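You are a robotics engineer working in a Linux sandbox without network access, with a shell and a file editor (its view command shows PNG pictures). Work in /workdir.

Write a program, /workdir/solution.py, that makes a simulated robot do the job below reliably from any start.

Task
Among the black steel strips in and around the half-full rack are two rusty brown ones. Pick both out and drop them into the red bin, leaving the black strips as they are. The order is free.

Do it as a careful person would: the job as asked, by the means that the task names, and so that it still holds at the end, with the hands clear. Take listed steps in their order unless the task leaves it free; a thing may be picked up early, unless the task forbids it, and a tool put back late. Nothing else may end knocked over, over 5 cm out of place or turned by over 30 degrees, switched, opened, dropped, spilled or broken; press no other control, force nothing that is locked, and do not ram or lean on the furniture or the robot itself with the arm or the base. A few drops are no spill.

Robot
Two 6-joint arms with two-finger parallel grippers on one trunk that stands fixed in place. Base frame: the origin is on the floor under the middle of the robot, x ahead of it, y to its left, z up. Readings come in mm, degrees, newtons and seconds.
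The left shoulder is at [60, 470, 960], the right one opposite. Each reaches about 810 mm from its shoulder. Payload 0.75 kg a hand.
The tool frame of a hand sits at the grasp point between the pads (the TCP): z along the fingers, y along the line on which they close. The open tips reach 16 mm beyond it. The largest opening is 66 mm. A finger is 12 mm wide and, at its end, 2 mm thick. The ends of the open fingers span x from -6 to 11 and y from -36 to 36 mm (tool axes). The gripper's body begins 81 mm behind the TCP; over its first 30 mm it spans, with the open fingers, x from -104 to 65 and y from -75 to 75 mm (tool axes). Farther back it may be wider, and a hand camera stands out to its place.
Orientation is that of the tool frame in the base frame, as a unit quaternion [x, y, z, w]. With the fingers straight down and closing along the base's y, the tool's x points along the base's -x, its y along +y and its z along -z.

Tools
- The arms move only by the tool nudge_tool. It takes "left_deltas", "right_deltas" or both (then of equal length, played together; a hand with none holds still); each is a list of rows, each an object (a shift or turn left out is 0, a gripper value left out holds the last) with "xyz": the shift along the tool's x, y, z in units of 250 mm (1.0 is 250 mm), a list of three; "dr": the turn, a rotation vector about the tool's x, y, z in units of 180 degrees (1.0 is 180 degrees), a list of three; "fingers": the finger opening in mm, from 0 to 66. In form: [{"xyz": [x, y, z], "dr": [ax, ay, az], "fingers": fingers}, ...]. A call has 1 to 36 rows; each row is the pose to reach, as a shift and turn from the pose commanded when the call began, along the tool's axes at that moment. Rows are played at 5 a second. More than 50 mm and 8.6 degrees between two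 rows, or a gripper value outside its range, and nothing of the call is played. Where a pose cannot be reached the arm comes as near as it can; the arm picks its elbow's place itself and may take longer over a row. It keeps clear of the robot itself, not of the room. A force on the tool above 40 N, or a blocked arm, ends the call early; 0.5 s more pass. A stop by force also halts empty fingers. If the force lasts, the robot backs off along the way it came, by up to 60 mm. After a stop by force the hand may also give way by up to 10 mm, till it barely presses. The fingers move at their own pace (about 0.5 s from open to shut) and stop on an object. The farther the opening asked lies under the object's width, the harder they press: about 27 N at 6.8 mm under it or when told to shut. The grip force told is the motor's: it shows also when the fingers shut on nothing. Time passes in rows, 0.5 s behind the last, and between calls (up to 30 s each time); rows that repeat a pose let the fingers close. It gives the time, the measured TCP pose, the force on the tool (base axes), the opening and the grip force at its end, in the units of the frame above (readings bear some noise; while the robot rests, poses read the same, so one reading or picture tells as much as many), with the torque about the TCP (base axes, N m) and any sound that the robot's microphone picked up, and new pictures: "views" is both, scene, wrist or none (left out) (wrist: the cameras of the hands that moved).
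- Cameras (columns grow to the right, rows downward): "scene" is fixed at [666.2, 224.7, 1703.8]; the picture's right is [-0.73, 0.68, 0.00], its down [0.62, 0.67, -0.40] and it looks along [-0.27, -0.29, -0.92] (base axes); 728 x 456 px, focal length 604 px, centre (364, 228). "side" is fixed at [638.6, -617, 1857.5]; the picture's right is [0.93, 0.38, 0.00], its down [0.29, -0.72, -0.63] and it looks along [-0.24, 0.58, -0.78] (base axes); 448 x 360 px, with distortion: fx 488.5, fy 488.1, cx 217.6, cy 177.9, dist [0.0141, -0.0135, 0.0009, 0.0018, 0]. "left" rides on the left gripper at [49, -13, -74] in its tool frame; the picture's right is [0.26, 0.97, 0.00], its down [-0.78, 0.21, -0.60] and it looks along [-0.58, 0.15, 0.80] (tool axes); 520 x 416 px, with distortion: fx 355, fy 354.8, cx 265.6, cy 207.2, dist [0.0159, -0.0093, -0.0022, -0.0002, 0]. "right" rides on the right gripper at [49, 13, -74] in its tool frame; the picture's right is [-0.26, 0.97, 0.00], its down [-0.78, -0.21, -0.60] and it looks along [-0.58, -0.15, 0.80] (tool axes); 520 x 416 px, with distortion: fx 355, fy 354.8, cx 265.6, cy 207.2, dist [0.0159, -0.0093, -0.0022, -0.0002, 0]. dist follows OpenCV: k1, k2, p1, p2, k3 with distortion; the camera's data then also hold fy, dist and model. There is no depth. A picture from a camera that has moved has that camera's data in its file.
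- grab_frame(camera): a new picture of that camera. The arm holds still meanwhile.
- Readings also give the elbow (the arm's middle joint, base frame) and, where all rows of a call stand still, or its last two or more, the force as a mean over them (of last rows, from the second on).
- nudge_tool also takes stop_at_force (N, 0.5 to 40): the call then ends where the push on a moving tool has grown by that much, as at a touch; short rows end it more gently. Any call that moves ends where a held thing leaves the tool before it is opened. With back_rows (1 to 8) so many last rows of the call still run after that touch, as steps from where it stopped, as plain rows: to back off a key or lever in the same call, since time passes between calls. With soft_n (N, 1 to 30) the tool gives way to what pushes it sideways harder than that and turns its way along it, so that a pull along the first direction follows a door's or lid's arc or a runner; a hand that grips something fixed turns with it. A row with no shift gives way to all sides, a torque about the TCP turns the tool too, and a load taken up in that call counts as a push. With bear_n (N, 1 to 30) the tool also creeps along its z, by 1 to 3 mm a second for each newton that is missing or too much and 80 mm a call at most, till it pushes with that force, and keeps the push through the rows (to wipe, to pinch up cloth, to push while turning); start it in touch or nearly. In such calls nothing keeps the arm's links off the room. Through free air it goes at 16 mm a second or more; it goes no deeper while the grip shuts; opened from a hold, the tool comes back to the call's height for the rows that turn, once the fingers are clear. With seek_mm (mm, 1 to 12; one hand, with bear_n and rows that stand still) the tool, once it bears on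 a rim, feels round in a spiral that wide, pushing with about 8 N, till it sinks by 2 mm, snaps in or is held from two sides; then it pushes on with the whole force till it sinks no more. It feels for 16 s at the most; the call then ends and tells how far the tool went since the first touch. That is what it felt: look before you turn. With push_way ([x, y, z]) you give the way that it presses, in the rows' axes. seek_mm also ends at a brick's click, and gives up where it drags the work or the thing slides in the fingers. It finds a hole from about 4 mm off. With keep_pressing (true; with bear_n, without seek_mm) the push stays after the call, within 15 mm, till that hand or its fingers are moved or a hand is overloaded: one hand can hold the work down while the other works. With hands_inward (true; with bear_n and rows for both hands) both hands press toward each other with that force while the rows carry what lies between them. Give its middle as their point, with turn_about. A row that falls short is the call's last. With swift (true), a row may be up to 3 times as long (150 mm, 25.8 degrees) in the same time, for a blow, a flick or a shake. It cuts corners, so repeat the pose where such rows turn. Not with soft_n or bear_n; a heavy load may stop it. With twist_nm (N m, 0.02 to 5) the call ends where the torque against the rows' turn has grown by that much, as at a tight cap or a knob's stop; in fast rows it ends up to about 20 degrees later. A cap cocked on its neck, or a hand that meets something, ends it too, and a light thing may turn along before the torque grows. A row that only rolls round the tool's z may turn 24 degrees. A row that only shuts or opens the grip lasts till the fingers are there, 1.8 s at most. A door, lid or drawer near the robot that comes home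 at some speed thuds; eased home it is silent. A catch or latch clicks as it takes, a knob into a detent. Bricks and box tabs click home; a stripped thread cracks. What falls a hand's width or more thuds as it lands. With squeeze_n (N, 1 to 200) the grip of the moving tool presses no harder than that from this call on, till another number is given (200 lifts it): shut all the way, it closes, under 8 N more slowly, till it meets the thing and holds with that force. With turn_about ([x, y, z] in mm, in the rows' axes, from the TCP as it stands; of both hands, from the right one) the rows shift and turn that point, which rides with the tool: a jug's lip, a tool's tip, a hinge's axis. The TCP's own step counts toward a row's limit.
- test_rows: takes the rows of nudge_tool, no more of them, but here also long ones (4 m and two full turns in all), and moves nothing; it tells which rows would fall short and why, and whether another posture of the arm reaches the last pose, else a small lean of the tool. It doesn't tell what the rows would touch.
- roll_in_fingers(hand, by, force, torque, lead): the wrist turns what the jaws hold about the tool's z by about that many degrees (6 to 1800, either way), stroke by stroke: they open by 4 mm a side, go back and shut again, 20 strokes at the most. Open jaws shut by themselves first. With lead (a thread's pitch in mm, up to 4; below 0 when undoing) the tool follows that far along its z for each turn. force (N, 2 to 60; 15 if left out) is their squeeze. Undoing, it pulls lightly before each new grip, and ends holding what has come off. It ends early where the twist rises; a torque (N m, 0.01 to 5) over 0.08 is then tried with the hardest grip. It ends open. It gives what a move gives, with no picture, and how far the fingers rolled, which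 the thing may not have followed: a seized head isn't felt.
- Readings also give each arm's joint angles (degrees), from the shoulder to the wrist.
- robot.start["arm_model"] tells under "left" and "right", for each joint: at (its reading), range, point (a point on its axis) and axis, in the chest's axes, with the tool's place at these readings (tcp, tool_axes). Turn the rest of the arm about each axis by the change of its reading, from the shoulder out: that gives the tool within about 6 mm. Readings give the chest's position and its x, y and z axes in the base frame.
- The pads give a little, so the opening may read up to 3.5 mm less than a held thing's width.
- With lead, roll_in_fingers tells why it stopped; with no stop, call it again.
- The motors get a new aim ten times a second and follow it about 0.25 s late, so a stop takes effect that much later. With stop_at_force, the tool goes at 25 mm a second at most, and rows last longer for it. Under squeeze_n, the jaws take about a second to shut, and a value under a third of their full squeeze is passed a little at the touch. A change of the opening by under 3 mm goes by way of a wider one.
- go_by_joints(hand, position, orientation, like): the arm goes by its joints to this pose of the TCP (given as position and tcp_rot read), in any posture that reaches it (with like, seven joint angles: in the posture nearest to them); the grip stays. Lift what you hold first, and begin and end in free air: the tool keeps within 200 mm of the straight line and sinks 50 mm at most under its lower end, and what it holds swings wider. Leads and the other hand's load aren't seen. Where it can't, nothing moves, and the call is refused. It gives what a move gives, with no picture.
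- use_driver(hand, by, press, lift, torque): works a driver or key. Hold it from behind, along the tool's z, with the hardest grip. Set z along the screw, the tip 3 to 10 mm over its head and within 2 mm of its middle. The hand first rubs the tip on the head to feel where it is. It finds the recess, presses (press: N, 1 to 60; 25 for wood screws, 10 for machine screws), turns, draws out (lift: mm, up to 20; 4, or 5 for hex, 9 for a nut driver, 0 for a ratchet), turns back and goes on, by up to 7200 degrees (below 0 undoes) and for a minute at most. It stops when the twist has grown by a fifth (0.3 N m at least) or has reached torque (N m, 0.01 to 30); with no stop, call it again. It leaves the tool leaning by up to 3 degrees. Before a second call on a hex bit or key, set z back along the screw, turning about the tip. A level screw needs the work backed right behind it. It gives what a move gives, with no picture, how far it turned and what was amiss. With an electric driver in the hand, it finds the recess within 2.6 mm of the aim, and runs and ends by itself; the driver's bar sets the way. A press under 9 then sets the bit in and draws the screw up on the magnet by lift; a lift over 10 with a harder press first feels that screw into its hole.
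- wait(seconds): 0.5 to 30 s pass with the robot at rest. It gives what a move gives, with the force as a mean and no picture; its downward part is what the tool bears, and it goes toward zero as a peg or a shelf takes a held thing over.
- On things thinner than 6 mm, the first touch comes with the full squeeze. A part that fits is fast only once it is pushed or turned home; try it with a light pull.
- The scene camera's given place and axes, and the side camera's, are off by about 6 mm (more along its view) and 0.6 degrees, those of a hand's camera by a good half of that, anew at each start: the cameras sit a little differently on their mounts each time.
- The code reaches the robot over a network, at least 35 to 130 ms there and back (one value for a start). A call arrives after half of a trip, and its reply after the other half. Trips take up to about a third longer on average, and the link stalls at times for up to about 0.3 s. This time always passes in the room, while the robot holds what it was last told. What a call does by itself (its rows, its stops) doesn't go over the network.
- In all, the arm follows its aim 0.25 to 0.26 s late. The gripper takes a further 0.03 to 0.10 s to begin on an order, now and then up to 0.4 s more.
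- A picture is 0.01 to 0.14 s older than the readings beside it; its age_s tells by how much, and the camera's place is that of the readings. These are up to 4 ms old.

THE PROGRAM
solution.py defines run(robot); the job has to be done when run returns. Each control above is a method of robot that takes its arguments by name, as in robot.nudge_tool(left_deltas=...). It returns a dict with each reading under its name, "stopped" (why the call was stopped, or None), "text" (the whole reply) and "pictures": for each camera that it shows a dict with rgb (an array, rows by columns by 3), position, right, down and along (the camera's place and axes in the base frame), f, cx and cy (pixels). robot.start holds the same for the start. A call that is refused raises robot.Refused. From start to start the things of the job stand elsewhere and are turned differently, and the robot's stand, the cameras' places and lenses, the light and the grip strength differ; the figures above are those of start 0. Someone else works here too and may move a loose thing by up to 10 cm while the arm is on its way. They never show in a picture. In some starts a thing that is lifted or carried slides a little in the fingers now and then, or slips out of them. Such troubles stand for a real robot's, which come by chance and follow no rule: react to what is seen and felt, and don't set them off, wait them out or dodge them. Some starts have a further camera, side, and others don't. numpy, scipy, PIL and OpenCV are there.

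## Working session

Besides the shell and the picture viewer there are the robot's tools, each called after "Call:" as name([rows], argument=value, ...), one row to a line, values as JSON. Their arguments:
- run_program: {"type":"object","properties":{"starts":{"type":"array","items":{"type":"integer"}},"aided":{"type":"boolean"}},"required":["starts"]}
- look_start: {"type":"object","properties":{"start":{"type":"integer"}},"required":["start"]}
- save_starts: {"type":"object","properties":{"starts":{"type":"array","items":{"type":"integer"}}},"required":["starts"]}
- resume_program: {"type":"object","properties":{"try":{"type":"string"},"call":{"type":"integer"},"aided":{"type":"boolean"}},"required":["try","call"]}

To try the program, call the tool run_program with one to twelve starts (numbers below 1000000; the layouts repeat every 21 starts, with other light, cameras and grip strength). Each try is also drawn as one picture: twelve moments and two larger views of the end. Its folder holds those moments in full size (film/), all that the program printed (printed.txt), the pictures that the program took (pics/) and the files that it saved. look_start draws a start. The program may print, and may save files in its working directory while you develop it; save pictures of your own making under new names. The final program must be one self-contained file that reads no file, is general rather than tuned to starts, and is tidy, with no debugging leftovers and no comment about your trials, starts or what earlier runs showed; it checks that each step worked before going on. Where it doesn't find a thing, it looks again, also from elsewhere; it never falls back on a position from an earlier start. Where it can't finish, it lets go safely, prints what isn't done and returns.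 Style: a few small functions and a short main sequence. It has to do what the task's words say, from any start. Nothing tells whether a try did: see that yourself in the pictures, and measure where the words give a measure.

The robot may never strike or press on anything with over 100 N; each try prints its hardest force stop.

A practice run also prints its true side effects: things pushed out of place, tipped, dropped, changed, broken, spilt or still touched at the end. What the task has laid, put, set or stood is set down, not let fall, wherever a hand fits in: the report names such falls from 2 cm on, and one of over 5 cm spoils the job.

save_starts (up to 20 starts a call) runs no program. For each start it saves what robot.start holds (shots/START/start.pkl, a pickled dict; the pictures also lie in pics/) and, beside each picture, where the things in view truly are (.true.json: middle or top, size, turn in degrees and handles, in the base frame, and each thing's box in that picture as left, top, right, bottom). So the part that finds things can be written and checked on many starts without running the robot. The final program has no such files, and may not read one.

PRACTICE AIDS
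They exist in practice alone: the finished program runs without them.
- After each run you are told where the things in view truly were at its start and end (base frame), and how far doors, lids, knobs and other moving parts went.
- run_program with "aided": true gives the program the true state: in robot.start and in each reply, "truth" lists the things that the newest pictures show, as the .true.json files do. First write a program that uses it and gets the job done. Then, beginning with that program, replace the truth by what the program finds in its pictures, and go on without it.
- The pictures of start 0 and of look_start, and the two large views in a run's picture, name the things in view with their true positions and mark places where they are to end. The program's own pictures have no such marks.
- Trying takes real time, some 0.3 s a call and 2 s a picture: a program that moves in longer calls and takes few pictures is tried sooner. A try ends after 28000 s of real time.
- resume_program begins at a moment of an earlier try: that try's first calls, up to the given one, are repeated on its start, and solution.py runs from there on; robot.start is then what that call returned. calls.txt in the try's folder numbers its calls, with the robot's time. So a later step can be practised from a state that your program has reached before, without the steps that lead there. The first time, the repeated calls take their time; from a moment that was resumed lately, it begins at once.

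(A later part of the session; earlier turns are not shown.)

```bash
cd /workdir && cat src/a_head.py src/b_see.py
```

```text
"""Pick the two rusty strips out of the rack and drop them into the red bin.

The scene camera finds the rack and the bin. The right hand does the work, leaning away from its
shoulder so that its camera looks down on the fingertips. The rack's hole pattern tells how that
camera truly stands, which the motors' readings do not. Lengths are in mm, angles in degrees.
"""
import copy

import cv2
import numpy as np
from scipy import ndimage
from scipy.optimize import least_squares, minimize
from scipy.spatial.transform import Rotation

# The things.
TABLE_Z, PLATE_Z, TIP_Z, RIM_Z = 740.0, 790.0, 830.0, 865.0
STRIP_LENGTH = 85.0
RACK_HALF = np.array([65.0, 290.0])
BIN_HALF = np.array([75.0, 117.0])
PITCH = 10.0
HOLE_GRID = PITCH * np.array([[1.0, 0.0], [0.5, 0.75 ** 0.5]])
HOOK_LINE = [(78, 740), (78, 1140), (33, 1205), (33, 1300), (-27, 1300), (-27, 1250)]

# The robot.
SHOULDER = np.array([60.0, -470.0, 960.0])
HAND_LENGTH, WRIST_REACH = 200.0, 590.0
FINGER_APEX = np.array([5.3, 0.0, 16.0])
PAD = np.array([2.5, 0.0, 8.0])
GRIP_DEPTH = 13.0
CARRY_Z, DROP_Z, PARK_Z = 975.0, 905.0, 1000.0
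ASIDE = np.array([300.0, -270.0, 1020.0])
LOOKOUTS = [(0, -200), (0, -260), (0, -145), (0, -90), (-40, -230), (30, -230), (30, -120), (-40, -120)]
OPEN, NARROW = 66.0, 14.0
UP = np.array([0.0, 0.0, 1.0])


# ---------------------------------------------------------------- seeing

class View:
    """A picture and the pose of the camera that took it."""

    def __init__(self, picture):
        self.rgb = picture["rgb"].astype(np.float32)
        self.pos = np.array(picture["position"], float)
        self.rot = Rotation.from_matrix(np.array([picture[k] for k in ("right", "down", "along")]).T)
        self.focal = np.array([picture["f"], picture.get("fy", picture["f"])], float)
        self.centre = np.array([picture["cx"], picture["cy"]], float)
        self.dist = np.array(picture.get("dist", np.zeros(5)), float)

    def moved(self, turn, shift):
        other = copy.copy(self)
        other.rot, other.pos = turn * self.rot, self.pos + shift
        return other

    def shifted(self, shift):
        return self.moved(Rotation.identity(), shift)

    def project(self, points):
        q = self.rot.inv().apply(np.reshape(points, (-1, 3)) - self.pos)
        x, y = np.clip(q[:, :2] / np.maximum(q[:, 2:], 1.0), -1.3, 1.3).T
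        k1, k2, p1, p2, k3 = self.dist
        r2 = x * x + y * y
        gain = 1 + r2 * (k1 + r2 * (k2 + r2 * k3))
        bent = np.c_[x * gain + 2 * p1 * x * y + p2 * (r2 + 2 * x * x),
                     y * gain + 2 * p2 * x * y + p1 * (r2 + 2 * y * y)]
        return bent * self.focal + self.centre

    def rays(self, pixels):
        flat = (np.reshape(pixels, (-1, 1, 2)) - self.centre) / self.focal
        flat = cv2.undistortPoints(flat, np.eye(3), self.dist)[:, 0]
        rays = self.rot.apply(np.c_[flat, np.ones(len(flat))])
        return rays / np.linalg.norm(rays, axis=1, keepdims=True)

    def on_level(self, pixels, z):
        rays = self.rays(pixels)
        return self.pos + rays * (z - self.pos[2]) / rays[:, 2:]

    def plan(self, layer, middle, z, half, step):
        """A layer of the picture as a map of the level z: columns along x, rows along y."""
        span = np.arange(-half, half + step / 2, step)
        x, y = np.meshgrid(middle[0] + span, middle[1] + span)
        pixels = self.project(np.c_[x.ravel(), y.ravel(), np.full(x.size, z)])
        return cv2.remap(layer, pixels.reshape(*x.shape, 2).astype(np.float32), None, cv2.INTER_LINEAR)


class Box:
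    """An upright box seen from above; its own x runs across it and its own y along it."""

    def __init__(self, x, y, yaw, half):
        self.middle, self.half = np.array([x, y], float), half
        self.yaw = (yaw + 90) % 180 - 90
        self.axes = Rotation.from_euler("z", self.yaw, degrees=True).as_matrix()[:2, :2]

    def at(self, across, along, z):
        return np.r_[self.middle + self.axes @ [across, along], z]

    def local(self, points):
        return (np.asarray(points)[..., :2] - self.middle) @ self.axes

    def outside(self, points):
        """How far points lie outside the outline; negative inside."""
        return (np.abs(self.local(points)) - self.half).max(axis=-1)

    def corners(self, z, grow=0.0):
        return [self.at(*(self.half + grow) * s, z) for s in ((1, 1), (1, -1), (-1, -1), (-1, 1))]


def blur(image, sigma):
    return cv2.GaussianBlur(image, (0, 0), sigma)


def search_box(view, evidence, z, half):
    """The box on the level z, within the robot's reach, that holds the most evidence."""
    middle, span, step = np.array([450.0, 50.0]), 600, 5
    plan = view.plan(evidence, middle, z, span, step)
    cells = np.arange(-60, 61) * step
    cells = np.dstack(np.meshgrid(cells, cells))
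    best = (-np.inf, None)
    for yaw in range(-90, 90, 3):
        inside = (Box(0, 0, yaw, half).outside(cells) < 0).astype(np.float32)
        score = cv2.filter2D(plan, -1, inside / inside.sum(), borderType=cv2.BORDER_CONSTANT)
        score[:, :75] = -np.inf
        _, top, _, cell = cv2.minMaxLoc(score)
        if top > best[0]:
            best = (top, Box(*(middle - span + np.array(cell) * step), yaw, half))
    return best


def find_rack(view):
    """The rack is the long patch that is both bluish and finely patterned."""
    _, green, blue = cv2.split(blur(view.rgb, 2.0))
    bluish = (blue - green) / (blue + green + 10)
    grey = np.log(view.rgb.mean(axis=2) + 15)
    pattern = cv2.medianBlur(blur(np.abs(blur(grey, 0.6) - blur(grey, 2.0)), 1.0), 5)
    bluish -= np.median(bluish)
    evidence = np.clip(bluish / 0.04, 0, 1) * np.clip(pattern / 0.015 - 1, 0, 1)
    floor = ndimage.maximum_filter(ndimage.minimum_filter(grey, 7) > np.log(135), 35)
    evidence[floor | (bluish < -0.01)] = -0.5
    score, rack = search_box(view, evidence, PLATE_Z, RACK_HALF)
    return rack if score > 0.1 else None


def is_red(rgb):
    red, green, blue = cv2.split(rgb)
    return (red > 1.55 * green + 4) & (np.abs(blue - green) < 0.13 * (red - green) + 2)


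def outline_mask(view, points):
    hull = cv2.convexHull(np.round(view.project(points) * 16).astype(np.int32))
    return cv2.fillConvexPoly(np.zeros(view.rgb.shape[:2], np.uint8), hull, 1, shift=4) > 0


def find_bin(view, last=None):
    """Fit the bin's outline to the red in the picture; what is as dark as an arm may hide it."""
    rgb = blur(view.rgb, 1.0)
    red = is_red(rgb)
    hidden = (np.ptp(rgb, axis=2) < 0.08 * rgb.max(axis=2) + 3) & (rgb.max(axis=2) < 90)
    evidence = np.where(red, 1.0, np.where(hidden, -0.15, -1.0)).astype(np.float32)

    def outline(pose):
        box = Box(*pose, BIN_HALF)
        return outline_mask(view, box.corners(RIM_Z) + box.corners(TABLE_Z, -4))

    def refine(pose):
        return minimize(lambda pose: -evidence[outline(pose)].sum(), pose, method="Nelder-Mead",
                        options={"initial_simplex": pose + 12 * np.eye(4, 3), "xatol": 1, "fatol": 30})

    _, rough = search_box(view, evidence, (TABLE_Z + RIM_Z) / 2, BIN_HALF)
    guesses = [np.r_[rough.middle, rough.yaw + turn] for turn in (0, 90)]
    if last is not None:
        guesses.append(np.r_[last.middle, last.yaw])
    pose = min(map(refine, guesses), key=lambda fit: fit.fun).x
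    inside = outline(pose)
    good = red[inside].mean() > 0.25 and (red | hidden)[inside].mean() > 0.7
    return Box(*pose, BIN_HALF) if good else None


def find_fingertips(view, expected):
    """The inner front corners of the two dark fingers against the red bin, in pixels, or None."""
    _, labels = cv2.connectedComponents(np.uint8(~is_red(blur(view.rgb, 0.6))))
    pixels = np.argwhere(np.bincount(labels.ravel())[labels] * (labels > 0) > 2000)[:, ::-1]
    corners = []
    for guess, way in zip(view.project(expected), ([0.6, -0.8], [-0.7, -0.7])):
        near = pixels[np.linalg.norm(pixels - guess, axis=1) < 45]
        if len(near) < 100:
            return None
        reach = near @ way
        corners.append(near[reach > reach.max() - 1].mean(axis=0) + 1.5 * np.array(way))
        if np.linalg.norm(corners[-1] - guess) > 40:
            return None
    return np.array(corners)


def find_holes(view, middle):
    """Places of the dark round holes in the rack's plate, as this view's pose has them."""
    half, step = 90, 1 / 3
    plan = view.plan(np.log(view.rgb.mean(axis=2) + 12), middle, PLATE_Z, half, step)
    radius = np.hypot(*np.mgrid[-15:16, -15:16]) * step
    match = cv2.matchTemplate(plan, blur(np.float32(radius > 3), 1.5), cv2.TM_CCOEFF_NORMED,
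                              mask=np.float32(radius < 5.2))
    match = np.where(np.abs(match) <= 1, match, 0)
    peak = (match == ndimage.maximum_filter(match, 15)) & (match > 0.7)
    row, col = np.argwhere(peak[1:-1, 1:-1]).T + 1

    def between(before, after):
        return (before - after) / (2 * (before + after - 2 * match[row, col]) - 1e-9)

    cells = np.c_[col + between(match[row, col - 1], match[row, col + 1]),
                  row + between(match[row - 1, col], match[row + 1, col])]
    return middle[:2] - half + (cells + 15) * step


def snap_to_grid(holes, middle):
    """Grow a regular grid from a well-surrounded hole: the holes that fit, and their ideal places."""
    spots = holes @ [1, 1j]
    links = spots[None] - spots[:, None]
    neighbours = np.abs(np.abs(links) - PITCH) < 0.25 * PITCH
    seed = np.argmax(neighbours.sum(axis=1) - np.linalg.norm(holes - middle[:2], axis=1) / 25)
    if neighbours[seed].sum() < 3:
        return None
    local = links[neighbours & (np.abs(links[seed]) < 20)[:, None]]
    heading = np.exp(1j * np.angle((local ** 6).sum()) / 6)
    grid = links[seed] / heading * PITCH / np.abs(local).mean()
    grid, seen = np.c_[grid.real, grid.imag], holes - holes[seed]
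    for reach, slack in ((22, 3), (32, 2), (45, 1.5), (65, 1.2), (100, 1), (150, 0.7), (150, 0.6)):
        ideal = np.round(grid @ np.linalg.inv(HOLE_GRID)) @ HOLE_GRID
        fits = (np.linalg.norm(grid - ideal, axis=1) < slack) & (np.abs(links[seed]) < reach)
        if fits.sum() < (6 if reach < 40 else 12):
            return None
        if reach < 40:
            affine = np.c_[seen, np.ones(len(seen))]
            grid = affine @ np.linalg.lstsq(affine[fits], ideal[fits], rcond=None)[0]
        else:
            warp = cv2.findHomography(seen[fits], ideal[fits])[0]
            if warp is None:
                return None
            grid = cv2.perspectiveTransform(seen[None], warp)[0]
    ideal = ideal[fits] @ [1, 1j] * heading + spots[seed]
    return holes[fits], np.c_[ideal.real, ideal.imag]


def true_view(view, middle):
    """The view with its tilt and height set right by the holes around a point, or None."""
    holes = find_holes(view, middle)
    grid = snap_to_grid(holes, middle) if len(holes) >= 12 else None
    if grid is None:
        return None
    seen, ideal = (np.c_[points, np.full(len(points), PLATE_Z)] for points in grid)
    pixels = view.project(seen)

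    def posed(x):
        return view.moved(Rotation.from_rotvec(x[:3] / 100), x[3:])

    fit = least_squares(lambda x: (posed(x).project(ideal) - pixels).ravel(), np.zeros(6),
                        loss="soft_l1", f_scale=0.5)
    plausible = np.linalg.norm(fit.x[:3]) < 20 and abs(fit.x[5]) < 30 and np.std(fit.fun) < 1.5
    return posed(fit.x) if plausible else None


def rusty_patches(view, in_bin=False):
    """The pixels of each thin rusty patch: redder than wood, yellower than the bin."""
    rgb = blur(view.rgb, 1.3 if in_bin else 0.8)
    red, green, blue = cv2.split(rgb)
    light = (red + green + blue) / 3 + 10
    rust = np.minimum(red - green, 3 * (green - blue)) / light
    width = int(np.clip(4000 / max(view.pos[2] - TIP_Z, 1), 15, 51)) | 1
    around = cv2.morphologyEx(blur(rust, 1.5), cv2.MORPH_OPEN, np.ones((width, width), np.uint8))
    thin = rust - np.maximum(around, 0)
    rusty = (thin > 0.13) & (green - blue < 0.75 * (red - green))
    grown = cv2.dilate(np.uint8(rusty), np.ones((7, 7), np.uint8))
    count, labels = cv2.connectedComponents(grown)
    strong = np.bincount(labels[rusty & (thin > 0.22) & (rust > (0.24 if in_bin else 0.33))], minlength=count)
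    backdrop = is_red(rgb) & (red > 40) if in_bin else red - green < 0.2 * light
    patches = []
    for label in np.flatnonzero(strong >= 3):
        ring = (cv2.dilate(np.uint8(labels == label), np.ones((9, 9), np.uint8)) > 0) & (grown == 0)
        if backdrop[ring].sum() > 0.85 * ring.sum():
            patches.append(np.argwhere(rusty & (labels == label))[:, ::-1])
    return patches


def standing_tips(view, rack):
    """Where the tips of rusty strips standing in the rack are."""
    tips = []
    for patch in rusty_patches(view):
        points = view.on_level(patch, TIP_Z)
        out = np.linalg.norm((points - view.pos)[:, :2], axis=1)
        tip = points[out > out.max() - 3].mean(axis=0)
        if rack.outside(tip) < 10:
            tips.append(tip)
    return tips


def count_in_bin(view):
    """How many straight rusty lines, up to two, lie on the bin's floor."""
    pixels = np.vstack([np.zeros((0, 2))] + rusty_patches(view, in_bin=True))
    count = 0
    while count < 2 and len(pixels) > 30:
        points = view.on_level(pixels, TABLE_Z + 7)[:, :2] @ [1, 1j]
        turned = points * np.exp(1j * np.radians(np.arange(180)))[:, None]
        lanes = ((row.real, np.abs(row.imag - lane)) for row in turned for lane in np.unique(row.imag.round()))
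        along, off = max(lanes, key=lambda lane: np.clip(3.5 - lane[1], 0, None).sum())
        if len(np.unique(along[off < 2.5].round())) < 0.35 * STRIP_LENGTH:
            break
        pixels, count = pixels[off > 4], count + 1
    return count
```

```bash
cd /workdir && cat src/c_move.py src/d_job.py && cat build.py && cat brief.py
```

```text
# ---------------------------------------------------------------- moving

class Trouble(Exception):
    """A step did not work."""


class Arm:
    """One arm. Each move is reckoned from the measured pose, so repeating it takes up the joints' lag."""

    def __init__(self, robot, side):
        self.robot, self.side = robot, side
        self.take(robot.start)
        view = View(robot.start["pictures"][side])
        self.eye, self.eye_turn = self.rot.inv().apply(view.pos - self.pos), self.rot.inv() * view.rot
        self.eye_error = np.zeros(3)

    def take(self, reply):
        self.stopped, self.width = reply.get("stopped"), reply[self.side + "_width"]
        self.pos = np.array(reply[self.side + "_position"], float)
        self.rot = Rotation.from_quat(reply[self.side + "_tcp_rot"])

    def move(self, pos, rot=None, fingers=None, pace=25.0, rest=0, **options):
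        """Go in a straight line, at most pace mm a row.

        Friction in the joints can pass for a force, so one stop by force is let pass, but not two running.
        """
        shift = self.rot.inv().apply(pos - self.pos)
        turn = np.zeros(3) if rot is None else (self.rot.inv() * rot).as_rotvec(degrees=True)
        count = int(max(np.linalg.norm(shift) / pace, np.linalg.norm(turn) / 7)) + 1
        count = min(count, 36 - rest)
        grip = {} if fingers is None else {"fingers": fingers}
        rows = [{"xyz": list(shift * part / 250), "dr": list(turn * part / 180), **grip}
                for part in np.minimum(np.arange(1, count + rest + 1) / count, 1)]
        before = self.stopped
        self.take(self.robot.nudge_tool(**{self.side + "_deltas": rows}, **options))
        if self.stopped and (before or "force" not in self.stopped):
            raise Trouble(f"the {self.side} arm was {self.stopped}")

    def reach(self, pos, rot=None, within=8.0, **options):
        """Move until the readings are near the aim."""
        for _ in range(5):
            self.move(pos, rot, **options)
            if np.linalg.norm(self.pos - pos) < within and not self.stopped:
                return
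        if np.linalg.norm(self.pos - pos) > within + 15:
            raise Trouble(f"the {self.side} arm falls short of its aim")

    def grip(self, fingers, **options):
        self.move(self.pos, fingers=fingers, rest=4, **options)

    def shut(self):
        return self.width < 6

    def holding(self):
        return self.shut() and self.width > 0.4

    def look(self):
        view = View(self.robot.grab_frame(camera=self.side)["pictures"][self.side])
        self.rot = view.rot * self.eye_turn.inv()
        self.pos = view.pos - self.rot.apply(self.eye)
        return view.shifted(self.rot.apply(self.eye_error))


def hand_turn(heading, tilt):
    """Fingers down and leaning toward the heading by tilt, with the camera on the heading's side."""
    return Rotation.from_euler("ZYX", [heading, -tilt, 180], degrees=True)


def stance(pos, tilt, error=Rotation.identity()):
    """The hand's turn at pos: leaning away from the shoulder by tilt, or more if reach needs it."""
    away = pos - SHOULDER
    heading = np.degrees(np.arctan2(away[1], away[0])) + 12
    for tilt in range(tilt, 71):
        rot = error.inv() * hand_turn(heading, tilt)
        if np.linalg.norm(away - HAND_LENGTH * rot.apply(UP)) < WRIST_REACH:
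            break
    return rot


def hook_points(rack):
    line = [rack.at(across, 0, z) for across, z in HOOK_LINE]
    return np.vstack([np.linspace(a, b, 30) for a, b in zip(line, line[1:])])


def park(arm, rack):
    """Take the left hand out of the way, by the route that keeps farthest from the rack's hook."""
    hook = hook_points(rack)
    hull = np.array([(0, 0, 0), (0, 70, -100), (0, -70, -100), (-60, 0, -120), (-120, 0, -100),
                     (-120, 0, -140), (60, 0, -90), (0, 0, -160), (0, 0, -220)])
    x, y, z = arm.pos
    back, aside = min(x, rack.middle[0] - 140), max(y, rack.middle[1] + 160)

    def clearance(route):
        path = np.vstack([np.linspace(a, b, 15)[1:] for a, b in zip([arm.pos] + route, route)])
        body = path[:, None] + arm.rot.apply(hull)
        return np.linalg.norm(body.reshape(-1, 1, 3) - hook, axis=2).min()

    routes = [[np.array([x, aside, z])], [np.array([back, y, PARK_Z]), np.array([back, aside, PARK_Z])]]
    for stop in max(routes, key=clearance):
        arm.reach(stop, within=20)


def draw_out(arm):
    """Lift straight out of the rack; a first swing about the shoulder takes up that joint's friction."""
    start, rot = arm.pos, arm.rot
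    axis = np.cross(start - SHOULDER, UP)
    swing = Rotation.from_rotvec(1.8 * axis / np.linalg.norm(axis), degrees=True)
    arm.move(SHOULDER + swing.apply(start - SHOULDER), swing * rot)
    for _ in range(20):
        risen = arm.pos[2] - start[2]
        print("  lift", np.round(arm.pos - start, 1), arm.width)  #DBG
        if risen > 52:
            return
        arm.move(start + UP * (risen + (5 if risen < 5 else 16)), rot, pace=6)
    raise Trouble("the hand does not rise")


def travel(arm, pos, tilt, **options):
    """Rise to the carrying height first, then go across."""
    if arm.pos[2] < TIP_Z + 35:
        draw_out(arm)
    if arm.pos[2] < CARRY_Z - 15:
        high = np.r_[arm.pos[:2], CARRY_Z]
        arm.reach(high, stance(high, tilt), within=15)
    arm.reach(pos, stance(pos, tilt), within=25, **options)


def look_at(arm, target, beyond, **options):
    """A picture from where the target lies that many degrees beyond the fingertips."""
    sight = Rotation.from_euler("y", beyond, degrees=True).apply(FINGER_APEX - arm.eye)
    pos = np.r_[target[:2], CARRY_Z]
    for _ in range(12):
        rot = stance(pos, 25)
        eye, ray = pos + rot.apply(arm.eye), rot.apply(sight)
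        pos += 0.3 * (target - eye - ray * (target[2] - eye[2]) / ray[2])
    travel(arm, pos, 25, **options)
    return arm.look()


# ---------------------------------------------------------------- the job

def find(arm, name, finder, *hints):
    """Look for a thing with each fixed camera; failing that, take the hand out of the view and look again."""
    for again in (False, True):
        if again:
            travel(arm, ASIDE, 25)
        for camera in ("scene", "side"):
            if camera in arm.robot.start["pictures"]:
                thing = finder(View(arm.robot.grab_frame(camera=camera)["pictures"][camera]), *hints)
                if thing is not None:
                    return thing
    raise Trouble(f"the {name} is not to be seen")


def sight_fingertips(arm):
    """Learn how the camera truly sits on the hand, from the fingertips seen against the bin."""
    target = find(arm, "bin", find_bin).at(0, 0, TIP_Z)
    for opening in (40, 40, 34, 28, 28):
        view = look_at(arm, target, 0, fingers=opening, rest=3)
        half = np.array([0, arm.width / 2, 0])
        corners = arm.pos + arm.rot.apply([FINGER_APEX - half, FINGER_APEX + half])
        pixels = find_fingertips(view, corners)
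        if pixels is not None:
            fit = least_squares(lambda shift: (view.shifted(shift).project(corners) - pixels).ravel(), np.zeros(3))
            print("fingers", np.round(arm.rot.inv().apply(fit.x), 1), np.round(fit.fun, 1))  #DBG
            if np.abs(fit.fun).max() < 2.5:
                arm.eye_error = arm.rot.inv().apply(fit.x)
                return
        red = np.argwhere(is_red(blur(view.rgb, 2.0)))[:, ::-1]
        if len(red) > 10000:
            target = view.on_level(np.median(red, axis=0), TIP_Z)[0]
        else:
            target = find(arm, "bin", find_bin).at(0, 0, TIP_Z)


def survey(arm, rack, tried):
    """The nearest rusty strip in the rack that has not been tried too often, or None."""
    for across, along in LOOKOUTS:
        view = look_at(arm, rack.at(across, along, TIP_Z), -8, fingers=OPEN)
        tips = [tip for tip in standing_tips(view, rack)
                if sum(np.linalg.norm(tip - other) < 30 for other in tried) < 3]
        print("survey", np.round(tips).tolist())  #DBG
        if tips:
            return min(tips, key=lambda tip: np.linalg.norm(tip - SHOULDER))
    return None


def locate(arm, rack, near, within):
    """The strip's tip in the frame of the arm's readings, and by how much the hand's turn is misread."""
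    view = arm.look()
    true = true_view(view, near)
    if true is None:  #DBG
        print("no grid")  #DBG
    true = true or view
    error = true.rot * view.rot.inv()
    offset = arm.pos - (true.pos + error.apply(arm.pos - view.pos))
    tips = [tip + offset for tip in standing_tips(true, rack)]
    tip = min(tips, key=lambda tip: np.linalg.norm(tip - near), default=None)
    if tip is None or np.linalg.norm((tip - near)[:2]) > within:
        raise Trouble("the strip is lost from sight")
    print("locate", np.round(tip, 1), np.round(tip - arm.pos, 1), np.round(error.as_rotvec(degrees=True), 1))  #DBG
    return tip, error


def hover(arm, rack, tip):
    """Bring the fingertips just over the strip, looking at each step. Returns the pose that grips it."""
    arm.reach(tip + 85 * UP, stance(tip + 85 * UP, 15), within=15, fingers=OPEN)
    tip, error = locate(arm, rack, tip, 45)
    rot = stance(tip + 55 * UP, 15, error)
    arm.reach(tip + 55 * UP, rot, pace=12)
    tip, error = locate(arm, rack, tip, 20)
    arm.move(tip + 35 * UP, rot, fingers=NARROW, pace=8, rest=2)
    for _ in range(8):
        tip, error = locate(arm, rack, tip, 12)
        goal = tip - GRIP_DEPTH * UP - (error * arm.rot).apply(PAD)
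        if np.linalg.norm((goal - arm.pos)[:2]) < 3 and arm.pos[2] < goal[2] + 30:
            return goal, rot
        arm.move(goal + 25 * UP, rot, pace=6, rest=1)
    raise Trouble("the hand does not settle over the strip")


def pick(arm, rack, tip):
    goal, rot = hover(arm, rack, tip)
    arm.reach(goal, rot, within=3, pace=6, rest=1)
    arm.grip(0)
    print("  shut", np.round(goal - arm.pos, 1), arm.width)  #DBG
    if not arm.holding():
        arm.grip(NARROW)
        raise Trouble("the fingers shut on nothing")
    draw_out(arm)
    if not arm.holding():
        raise Trouble("the strip is no longer felt in the fingers")


def drop_spot(bin_, z):
    """A place well inside the bin's mouth that the arm reaches with ease."""
    def cost(spot):
        away = spot - SHOULDER
        strip = spot + 20 * away / np.linalg.norm(away)
        return np.sum((bin_.local(strip) / BIN_HALF) ** 2) + (max(np.linalg.norm(away) - 720, 0) / 60) ** 2

    return min((bin_.at(across, along, z) for across in range(-45, 46, 5) for along in range(-85, 86, 5)), key=cost)


def deliver(arm):
    """Lower the strip into the bin's mouth, make sure that the bin is still there, and let go."""
    bin_ = find(arm, "bin", find_bin)
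    for _ in range(4):
        high, low = drop_spot(bin_, CARRY_Z), drop_spot(bin_, DROP_Z)
        travel(arm, high, 20)
        arm.reach(low, stance(high, 20), within=12)
        bin_ = find(arm, "bin", find_bin, bin_)
        print("bin", np.round(low), np.round(bin_.middle), arm.width)  #DBG
        if np.linalg.norm(drop_spot(bin_, DROP_Z) - arm.pos) < 30:
            arm.grip(30)
            return bin_
    raise Trouble("the hand does not get over the bin")


def move_strips(arm, tried):
    """Move strips to the bin until both are seen there or no more are found. Returns how many are in it."""
    drops = seen = 0
    for _ in range(8):
        try:
            if not arm.shut():
                rack = find(arm, "rack", find_rack)
                tip = survey(arm, rack, tried)
                if tip is None:
                    break
                tried.append(tip)
                pick(arm, rack, tip)
            bin_ = deliver(arm)
            drops += 1
            seen = count_in_bin(look_at(arm, bin_.at(0, 0, TABLE_Z), -10, fingers=OPEN))
            print("COUNT", seen)  #DBG
            if min(drops, seen) >= 2:
                break
        except (Trouble, arm.robot.Refused) as trouble:
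            print(f"Trying again: {trouble}.")
    return min(drops, seen)


def finish(arm, tried):
    """Leave the hand open and clear; a strip still in it goes back to where it was taken from."""
    if arm.holding() and tried:
        above = np.r_[tried[-1][:2], CARRY_Z]
        travel(arm, above, 15)
        arm.reach(tried[-1] + 50 * UP, stance(above, 15))
        arm.grip(NARROW)
    travel(arm, np.r_[arm.pos[:2], CARRY_Z], 25, fingers=OPEN)


def run(robot):
    arm, tried, done = Arm(robot, "right"), [], 0
    try:
        park(Arm(robot, "left"), find(arm, "rack", find_rack))
        sight_fingertips(arm)
        done = move_strips(arm, tried)
        finish(arm, tried)
    except (Trouble, robot.Refused) as trouble:
        print(f"Giving up: {trouble}.")
    print("Both rusty strips are in the bin." if done == 2 else
          f"Not done: {2 - done} of the two rusty strips not seen in the bin.")
import glob,sys
code=''.join(open(f).read() for f in sorted(glob.glob('/workdir/src/*.py')))
open('/workdir/main.py','w').write(code)
if len(sys.argv)>1:
    if sys.argv[1]=='final': code=''.join(l for l in code.splitlines(True) if '#DBG' not in l)
    else: code+=''.join(open('/workdir/'+f).read() for f in sys.argv[2:])+open('/workdir/shim.py').read()
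    open('/workdir/solution.py','w').write(code)
import sys,glob,re,pickle,numpy as np
for d in sorted(glob.glob('runs/%s_*'%sys.argv[1]),key=lambda d:int(d.split('start')[1])):
    try: t=open(d+'/debug.txt').read().split('\n')
    except Exception as e: print(d,e); continue
    keep=[re.sub(r'\s+',' ',l)[:170] for l in t if re.search('fingers|stopped=s|COUNT|shut|no grid|Trying|Giving|Not done|Both',l)]
    print(d[5:],' ;'.join(keep))
```

```bash
cd /workdir && cat shim.py && python3 build.py dev && ls runs | tail -5
```

```text
_run = run
def run(robot):
    import pickle, inspect, builtins
    LOG=[('start',robot.start)]; out=open('debug.txt','w'); real=builtins.print
    class Spy:
        start=robot.start; Refused=robot.Refused
        def __getattr__(s,name):
            f=getattr(robot,name)
            def g(*a,**k):
                r=f(*a,**k)
                tag=[x.function for x in inspect.stack()[1:7] if x.function not in ('move','reach','look','grip','travel','look_at','find','run','<module>','scene','_run_code','_run_module_as_main')]
                r=dict(r); r['call']=(name,k); LOG.append((tag[0] if tag else name,r))
                if r.get('stopped') or 'heard' in r.get('text',''): real('  [%d %s] stopped=%s %s'%(len(LOG)-1,LOG[-1][0],r.get('stopped'),[l for l in r['text'].split('\n') if 'heard' in l]),file=out)
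                return r
            return g
    def p(*a,**k): real('[%d]'%(len(LOG)-1),*a,file=out)
    globals()['print']=p
    try: _run(Spy())
    finally:
        pickle.dump(LOG,open('log.pkl','wb')); out.close()
011_start20
011_start21
011_start22
011_start23
011_start24
```

Call:
run_program(starts=[16,17,23,14,25,26])

```text
start 16: the program ran to its end; ended at 79 s after 72 calls; force stops 0; side effects: none; picture: runs/012_start16/film.png
truly, at the start (base frame, mm): rusty strip middle [310.0, 30.0, 788.0], turned 74.0 degrees; reject bin middle [544.0, -28.0, 802.0], turned 16.0 degrees; rusty strip middle [314.0, -99.0, 788.0], turned 131.0 degrees; racked strip middle [380.0, 99.0, 788.0], turned 80.0 degrees; racked strip middle [370.0, 99.0, 788.0], turned 35.0 degrees; racked strip middle [375.0, 91.0, 788.0], turned 32.0 degrees; racked strip middle [380.0, 82.0, 788.0], turned -162.0 degrees; racked strip middle [360.0, 100.0, 788.0], turned 11.0 degrees; racked strip middle [365.0, 91.0, 788.0], turned 1.0 degrees; racked strip middle [370.0, 82.0, 788.0], turned -110.0 degrees; racked strip middle [376.0, 73.0, 788.0], turned -60.0 degrees; racked strip middle [352.0, 100.0, 788.0], turned -23.0 degrees; racked strip middle [355.0, 91.0, 788.0], turned -114.0 degrees; racked strip middle [380.0, 64.0, 788.0], turned 82.0 degrees; racked strip middle [360.0, 82.0, 788.0], turned -103.0 degrees; racked strip middle [364.0, 74.0, 787.0], turned 27.0 degrees
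truly, at the end (base frame, mm): rusty strip middle [550.0, -2.0, 745.0], turned 115.0 degrees; reject bin middle [544.0, -28.0, 802.0], turned 16.0 degrees; rusty strip middle [532.0, 0.0, 746.0], turned 136.0 degrees; bottle cap middle [783.0, -13.0, 819.0], turned -120.0 degrees; rag middle [718.0, 6.0, 757.0], its own corners [[747.0, -29.0, 753.0], [688.0, -21.0, 747.0], [686.0, -47.0, 749.0], [713.0, -68.0, 743.0]], 22% lying open; racked strip middle [380.0, -5.0, 788.0], turned -45.0 degrees; plastic cup middle [700.0, -170.0, 776.0], turned -90.0 degrees; racked strip middle [381.0, 13.0, 787.0], turned 175.0 degrees; racked strip middle [378.0, -74.0, 787.0], turned 25.0 degrees; racked strip middle [374.0, 4.0, 788.0], turned -109.0 degrees; racked strip middle [375.0, -82.0, 788.0], turned 157.0 degrees; racked strip middle [370.0, -5.0, 788.0], turned 137.0 degrees; racked strip middle [370.0, -73.0, 788.0], turned 179.0 degrees; racked strip middle [379.0, -109.0, 788.0], turned -62.0 degrees; racked strip middle [371.0, 13.0, 788.0], turned 164.0 degrees; racked strip middle [365.0, -13.0, 788.0], turned -176.0 degrees

start 17: the program ran to its end; ended at 85 s after 76 calls; force stops 0; side effects: none; picture: runs/012_start17/film.png
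truly, at the start (base frame, mm): rusty strip middle [310.0, 82.0, 788.0], turned 67.0 degrees; reject bin middle [546.0, 100.0, 802.0], turned 168.0 degrees; rusty strip middle [313.0, -48.0, 788.0], turned 127.0 degrees; racked strip middle [284.0, -47.0, 788.0], turned 33.0 degrees; racked strip middle [279.0, -57.0, 788.0], turned -40.0 degrees; racked strip middle [274.0, -47.0, 788.0], turned 91.0 degrees; racked strip middle [278.0, -39.0, 788.0], turned -174.0 degrees; racked strip middle [284.0, -65.0, 788.0], turned 33.0 degrees; racked strip middle [272.0, -66.0, 788.0], turned -166.0 degrees; racked strip middle [283.0, -31.0, 788.0], turned -132.0 degrees; racked strip middle [294.0, -66.0, 788.0], turned -79.0 degrees; racked strip middle [273.0, -30.0, 788.0], turned 121.0 degrees; racked strip middle [289.0, -74.0, 788.0], turned 20.0 degrees; racked strip middle [279.0, -75.0, 788.0], turned -34.0 degrees; racked strip middle [294.0, -30.0, 787.0], turned 167.0 degrees; racked strip middle [289.0, -23.0, 788.0], turned -81.0 degrees
truly, at the end (base frame, mm): rusty strip middle [504.0, 27.0, 747.0], turned -148.0 degrees; reject bin middle [546.0, 100.0, 802.0], turned 168.0 degrees; rusty strip middle [522.0, 59.0, 745.0], turned -120.0 degrees; racked strip middle [379.0, 47.0, 787.0], turned -47.0 degrees; racked strip middle [380.0, 28.0, 787.0], turned -177.0 degrees; racked strip middle [379.0, 64.0, 788.0], turned 175.0 degrees; racked strip middle [379.0, 81.0, 787.0], turned -90.0 degrees; racked strip middle [375.0, 56.0, 788.0], turned -104.0 degrees; racked strip middle [374.0, 39.0, 787.0], turned -19.0 degrees; racked strip middle [375.0, 73.0, 788.0], turned -104.0 degrees; racked strip middle [380.0, 99.0, 787.0], turned -97.0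 degrees; racked strip middle [374.0, 89.0, 787.0], turned -24.0 degrees; racked strip middle [369.0, 47.0, 788.0], turned 133.0 degrees; racked strip middle [369.0, 30.0, 788.0], turned -76.0 degrees; racked strip middle [369.0, 64.0, 788.0], turned 168.0 degrees; racked strip middle [380.0, 116.0, 788.0], turned 79.0 degrees

start 23: the program ran to its end; ended at 81 s after 72 calls; force stops 0; side effects: none; picture: runs/012_start23/film.png
truly, at the start (base frame, mm): rusty strip middle [310.0, 82.0, 788.0], turned 67.0 degrees; reject bin middle [523.0, 86.0, 802.0], turned 2.0 degrees; rusty strip middle [313.0, -48.0, 788.0], turned 127.0 degrees; racked strip middle [329.0, -93.0, 788.0], turned -54.0 degrees; racked strip middle [338.0, -91.0, 788.0], turned 125.0 degrees; racked strip middle [319.0, -92.0, 788.0], turned 11.0 degrees; racked strip middle [349.0, -92.0, 788.0], turned 13.0 degrees; racked strip middle [334.0, -83.0, 788.0], turned 16.0 degrees; racked strip middle [358.0, -91.0, 788.0], turned 73.0 degrees; racked strip middle [307.0, -91.0, 788.0], turned 143.0 degrees; racked strip middle [322.0, -83.0, 788.0], turned -165.0 degrees; racked strip middle [344.0, -83.0, 788.0], turned 8.0 degrees; racked strip middle [314.0, -84.0, 788.0], turned -40.0 degrees; racked strip middle [354.0, -84.0, 788.0], turned -5.0 degrees; racked strip middle [368.0, -91.0, 788.0], turned 95.0 degrees; racked strip middle [298.0, -91.0, 788.0], turned 109.0 degrees
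truly, at the end (base frame, mm): rusty strip middle [495.0, 14.0, 745.0], turned 71.0 degrees; reject bin middle [523.0, 86.0, 802.0], turned 2.0 degrees; rusty strip middle [475.0, 17.0, 745.0], turned 70.0 degrees; racked strip middle [380.0, 45.0, 788.0], turned -45.0 degrees; racked strip middle [380.0, 28.0, 787.0], turned 67.0 degrees; racked strip middle [379.0, 64.0, 788.0], turned 175.0 degrees; racked strip middle [381.0, 80.0, 788.0], turned -29.0 degrees; racked strip middle [379.0, 13.0, 788.0], turned 80.0 degrees; racked strip middle [374.0, 54.0, 788.0], turned -109.0 degrees; racked strip middle [374.0, 39.0, 787.0], turned -2.0 degrees; racked strip middle [375.0, 71.0, 788.0], turned -111.0 degrees; racked strip middle [380.0, 99.0, 788.0], turned -103.0 degrees; racked strip middle [375.0, 21.0, 788.0], turned 64.0 degrees; racked strip middle [374.0, 89.0, 787.0], turned 72.0 degrees; racked strip middle [369.0, 47.0, 788.0], turned 133.0 degrees; racked strip middle [379.0, -7.0, 788.0], turned -89.0 degrees

start 14: the program ran to its end; ended at 89 s after 75 calls; force stops 1, the hardest at 40 N; side effects: none; picture: runs/012_start14/film.png
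truly, at the start (base frame, mm): rusty strip middle [310.0, 82.0, 788.0], turned 67.0 degrees; reject bin middle [545.0, 85.0, 802.0], turned -161.0 degrees; rusty strip middle [313.0, -48.0, 788.0], turned 127.0 degrees; racked strip middle [275.0, 107.0, 788.0], turned -102.0 degrees; racked strip middle [280.0, 117.0, 788.0], turned 123.0 degrees; racked strip middle [276.0, 125.0, 788.0], turned -27.0 degrees; racked strip middle [274.0, 90.0, 788.0], turned -158.0 degrees; racked strip middle [280.0, 98.0, 788.0], turned -71.0 degrees; racked strip middle [284.0, 108.0, 788.0], turned -168.0 degrees; racked strip middle [286.0, 124.0, 788.0], turned -48.0 degrees; racked strip middle [280.0, 134.0, 788.0], turned -177.0 degrees; racked strip middle [284.0, 90.0, 788.0], turned -173.0 degrees; racked strip middle [290.0, 115.0, 788.0], turned -99.0 degrees; racked strip middle [279.0, 82.0, 788.0], turned -177.0 degrees; racked strip middle [291.0, 98.0, 788.0], turned -28.0 degrees; racked strip middle [276.0, 141.0, 788.0], turned -92.0 degrees
truly, at the end (base frame, mm): rusty strip middle [561.0, 29.0, 745.0], turned -55.0 degrees; reject bin middle [545.0, 85.0, 802.0], turned -161.0 degrees; rusty strip middle [528.0, 29.0, 745.0], turned -51.0 degrees; racked strip middle [380.0, 28.0, 787.0], turned 39.0 degrees; racked strip middle [379.0, 47.0, 788.0], turned -46.0 degrees; racked strip middle [379.0, 64.0, 788.0], turned 175.0 degrees; racked strip middle [379.0, 12.0, 788.0], turned 80.0 degrees; racked strip middle [379.0, 81.0, 787.0], turned -14.0 degrees; racked strip middle [374.0, 54.0, 788.0], turned -109.0 degrees; racked strip middle [374.0, 39.0, 787.0], turned -25.0 degrees; racked strip middle [375.0, 21.0, 788.0], turned 64.0 degrees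; racked strip middle [375.0, 71.0, 788.0], turned -112.0 degrees; racked strip middle [380.0, 99.0, 788.0], turned -100.0 degrees; racked strip middle [379.0, -7.0, 788.0], turned -89.0 degrees; racked strip middle [369.0, 47.0, 788.0], turned 133.0 degrees; racked strip middle [370.0, 28.0, 788.0], turned -70.0 degrees

start 25: the program ran to its end; ended at 274 s after 267 calls; force stops 1, the hardest at 40 N; side effects: none; picture: runs/012_start25/film.png
truly, at the start (base frame, mm): rusty strip middle [309.0, 80.0, 787.0], turned -23.0 degrees; reject bin middle [553.0, 19.0, 802.0], turned 10.0 degrees; rusty strip middle [314.0, -50.0, 787.0], turned 166.0 degrees; racked strip middle [329.0, -93.0, 788.0], turned -57.0 degrees; racked strip middle [317.0, -92.0, 788.0], turned 42.0 degrees; racked strip middle [309.0, -93.0, 787.0], turned -159.0 degrees; racked strip middle [339.0, -94.0, 787.0], turned 168.0 degrees; racked strip middle [299.0, -93.0, 787.0], turned 110.0 degrees; racked strip middle [347.0, -93.0, 788.0], turned 40.0 degrees; racked strip middle [288.0, -93.0, 788.0], turned -79.0 degrees; racked strip middle [314.0, -84.0, 788.0], turned -40.0 degrees; racked strip middle [322.0, -84.0, 788.0], turned -166.0 degrees; racked strip middle [358.0, -94.0, 787.0], turned 138.0 degrees; racked strip middle [332.0, -84.0, 788.0], turned 37.0 degrees; racked strip middle [302.0, -84.0, 788.0], turned -10.0 degrees; racked strip middle [342.0, -84.0, 788.0], turned 50.0 degrees
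truly, at the end (base frame, mm): rusty strip middle [312.0, 89.0, 832.0], turned 7.0 degrees; reject bin middle [553.0, 19.0, 802.0], turned 10.0 degrees; rusty strip middle [554.0, 13.0, 746.0], turned -122.0 degrees; racked strip middle [314.0, 106.0, 788.0], turned -145.0 degrees; racked strip middle [304.0, 106.0, 787.0], turned -12.0 degrees; racked strip middle [329.0, 98.0, 788.0], turned 42.0 degrees; racked strip middle [291.0, 98.0, 788.0], turned -29.0 degrees; racked strip middle [324.0, 107.0, 788.0], turned -15.0 degrees; racked strip middle [284.0, 90.0, 788.0], turned -174.0 degrees; racked strip middle [295.0, 106.0, 787.0], turned -26.0 degrees; racked strip middle [335.0, 71.0, 787.0], turned -25.0 degrees; racked strip middle [284.0, 72.0, 788.0], turned -125.0 degrees; racked strip middle [340.0, 80.0, 787.0], turned -26.0 degrees; racked strip middle [281.0, 81.0, 788.0], turned -159.0 degrees; racked strip middle [311.0, 115.0, 787.0], turned -176.0 degrees; racked strip middle [340.0, 97.0, 788.0], turned -117.0 degrees

start 26: the program ran to its end; ended at 79 s after 73 calls; force stops 0; side effects: reject bin was pushed out of place; picture: runs/012_start26/film.png
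truly, at the start (base frame, mm): rusty strip middle [310.0, 82.0, 788.0], turned 67.0 degrees; reject bin middle [507.0, -67.0, 802.0], turned 177.0 degrees; rusty strip middle [313.0, -48.0, 788.0], turned 127.0 degrees; racked strip middle [329.0, -93.0, 788.0], turned -54.0 degrees; racked strip middle [338.0, -91.0, 788.0], turned 125.0 degrees; racked strip middle [319.0, -92.0, 788.0], turned 11.0 degrees; racked strip middle [349.0, -92.0, 788.0], turned 13.0 degrees; racked strip middle [307.0, -91.0, 788.0], turned 143.0 degrees; racked strip middle [322.0, -83.0, 788.0], turned -165.0 degrees; racked strip middle [334.0, -83.0, 788.0], turned 16.0 degrees; racked strip middle [358.0, -91.0, 788.0], turned 73.0 degrees; racked strip middle [314.0, -84.0, 788.0], turned -40.0 degrees; racked strip middle [344.0, -83.0, 788.0], turned 8.0 degrees; racked strip middle [354.0, -84.0, 788.0], turned -5.0 degrees; racked strip middle [304.0, -83.0, 788.0], turned -1.0 degrees; racked strip middle [338.0, -76.0, 788.0], turned -117.0 degrees
truly, at the end (base frame, mm): rusty strip middle [529.0, -51.0, 745.0], turned -85.0 degrees; reject bin middle [535.0, -17.0, 802.0], turned 177.0 degrees; rusty strip middle [547.0, -53.0, 745.0], turned -87.0 degrees; racked strip middle [379.0, -5.0, 787.0], turned -94.0 degrees; racked strip middle [378.0, -24.0, 787.0], turned 53.0 degrees; racked strip middle [378.0, -40.0, 788.0], turned 153.0 degrees; racked strip middle [379.0, 13.0, 788.0], turned 80.0 degrees; racked strip middle [378.0, -57.0, 787.0], turned -107.0 degrees; racked strip middle [374.0, -13.0, 788.0], turned 83.0 degrees; racked strip middle [373.0, -31.0, 788.0], turned 158.0 degrees; racked strip middle [373.0, -48.0, 788.0], turned 94.0 degrees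; plastic cup middle [700.0, -120.0, 776.0], turned -90.0 degrees; racked strip middle [373.0, 4.0, 788.0], turned 128.0 degrees; racked strip middle [377.0, -75.0, 787.0], turned 28.0 degrees; racked strip middle [369.0, -5.0, 788.0], turned 82.0 degrees; racked strip middle [373.0, -65.0, 787.0], turned -76.0 degrees
```

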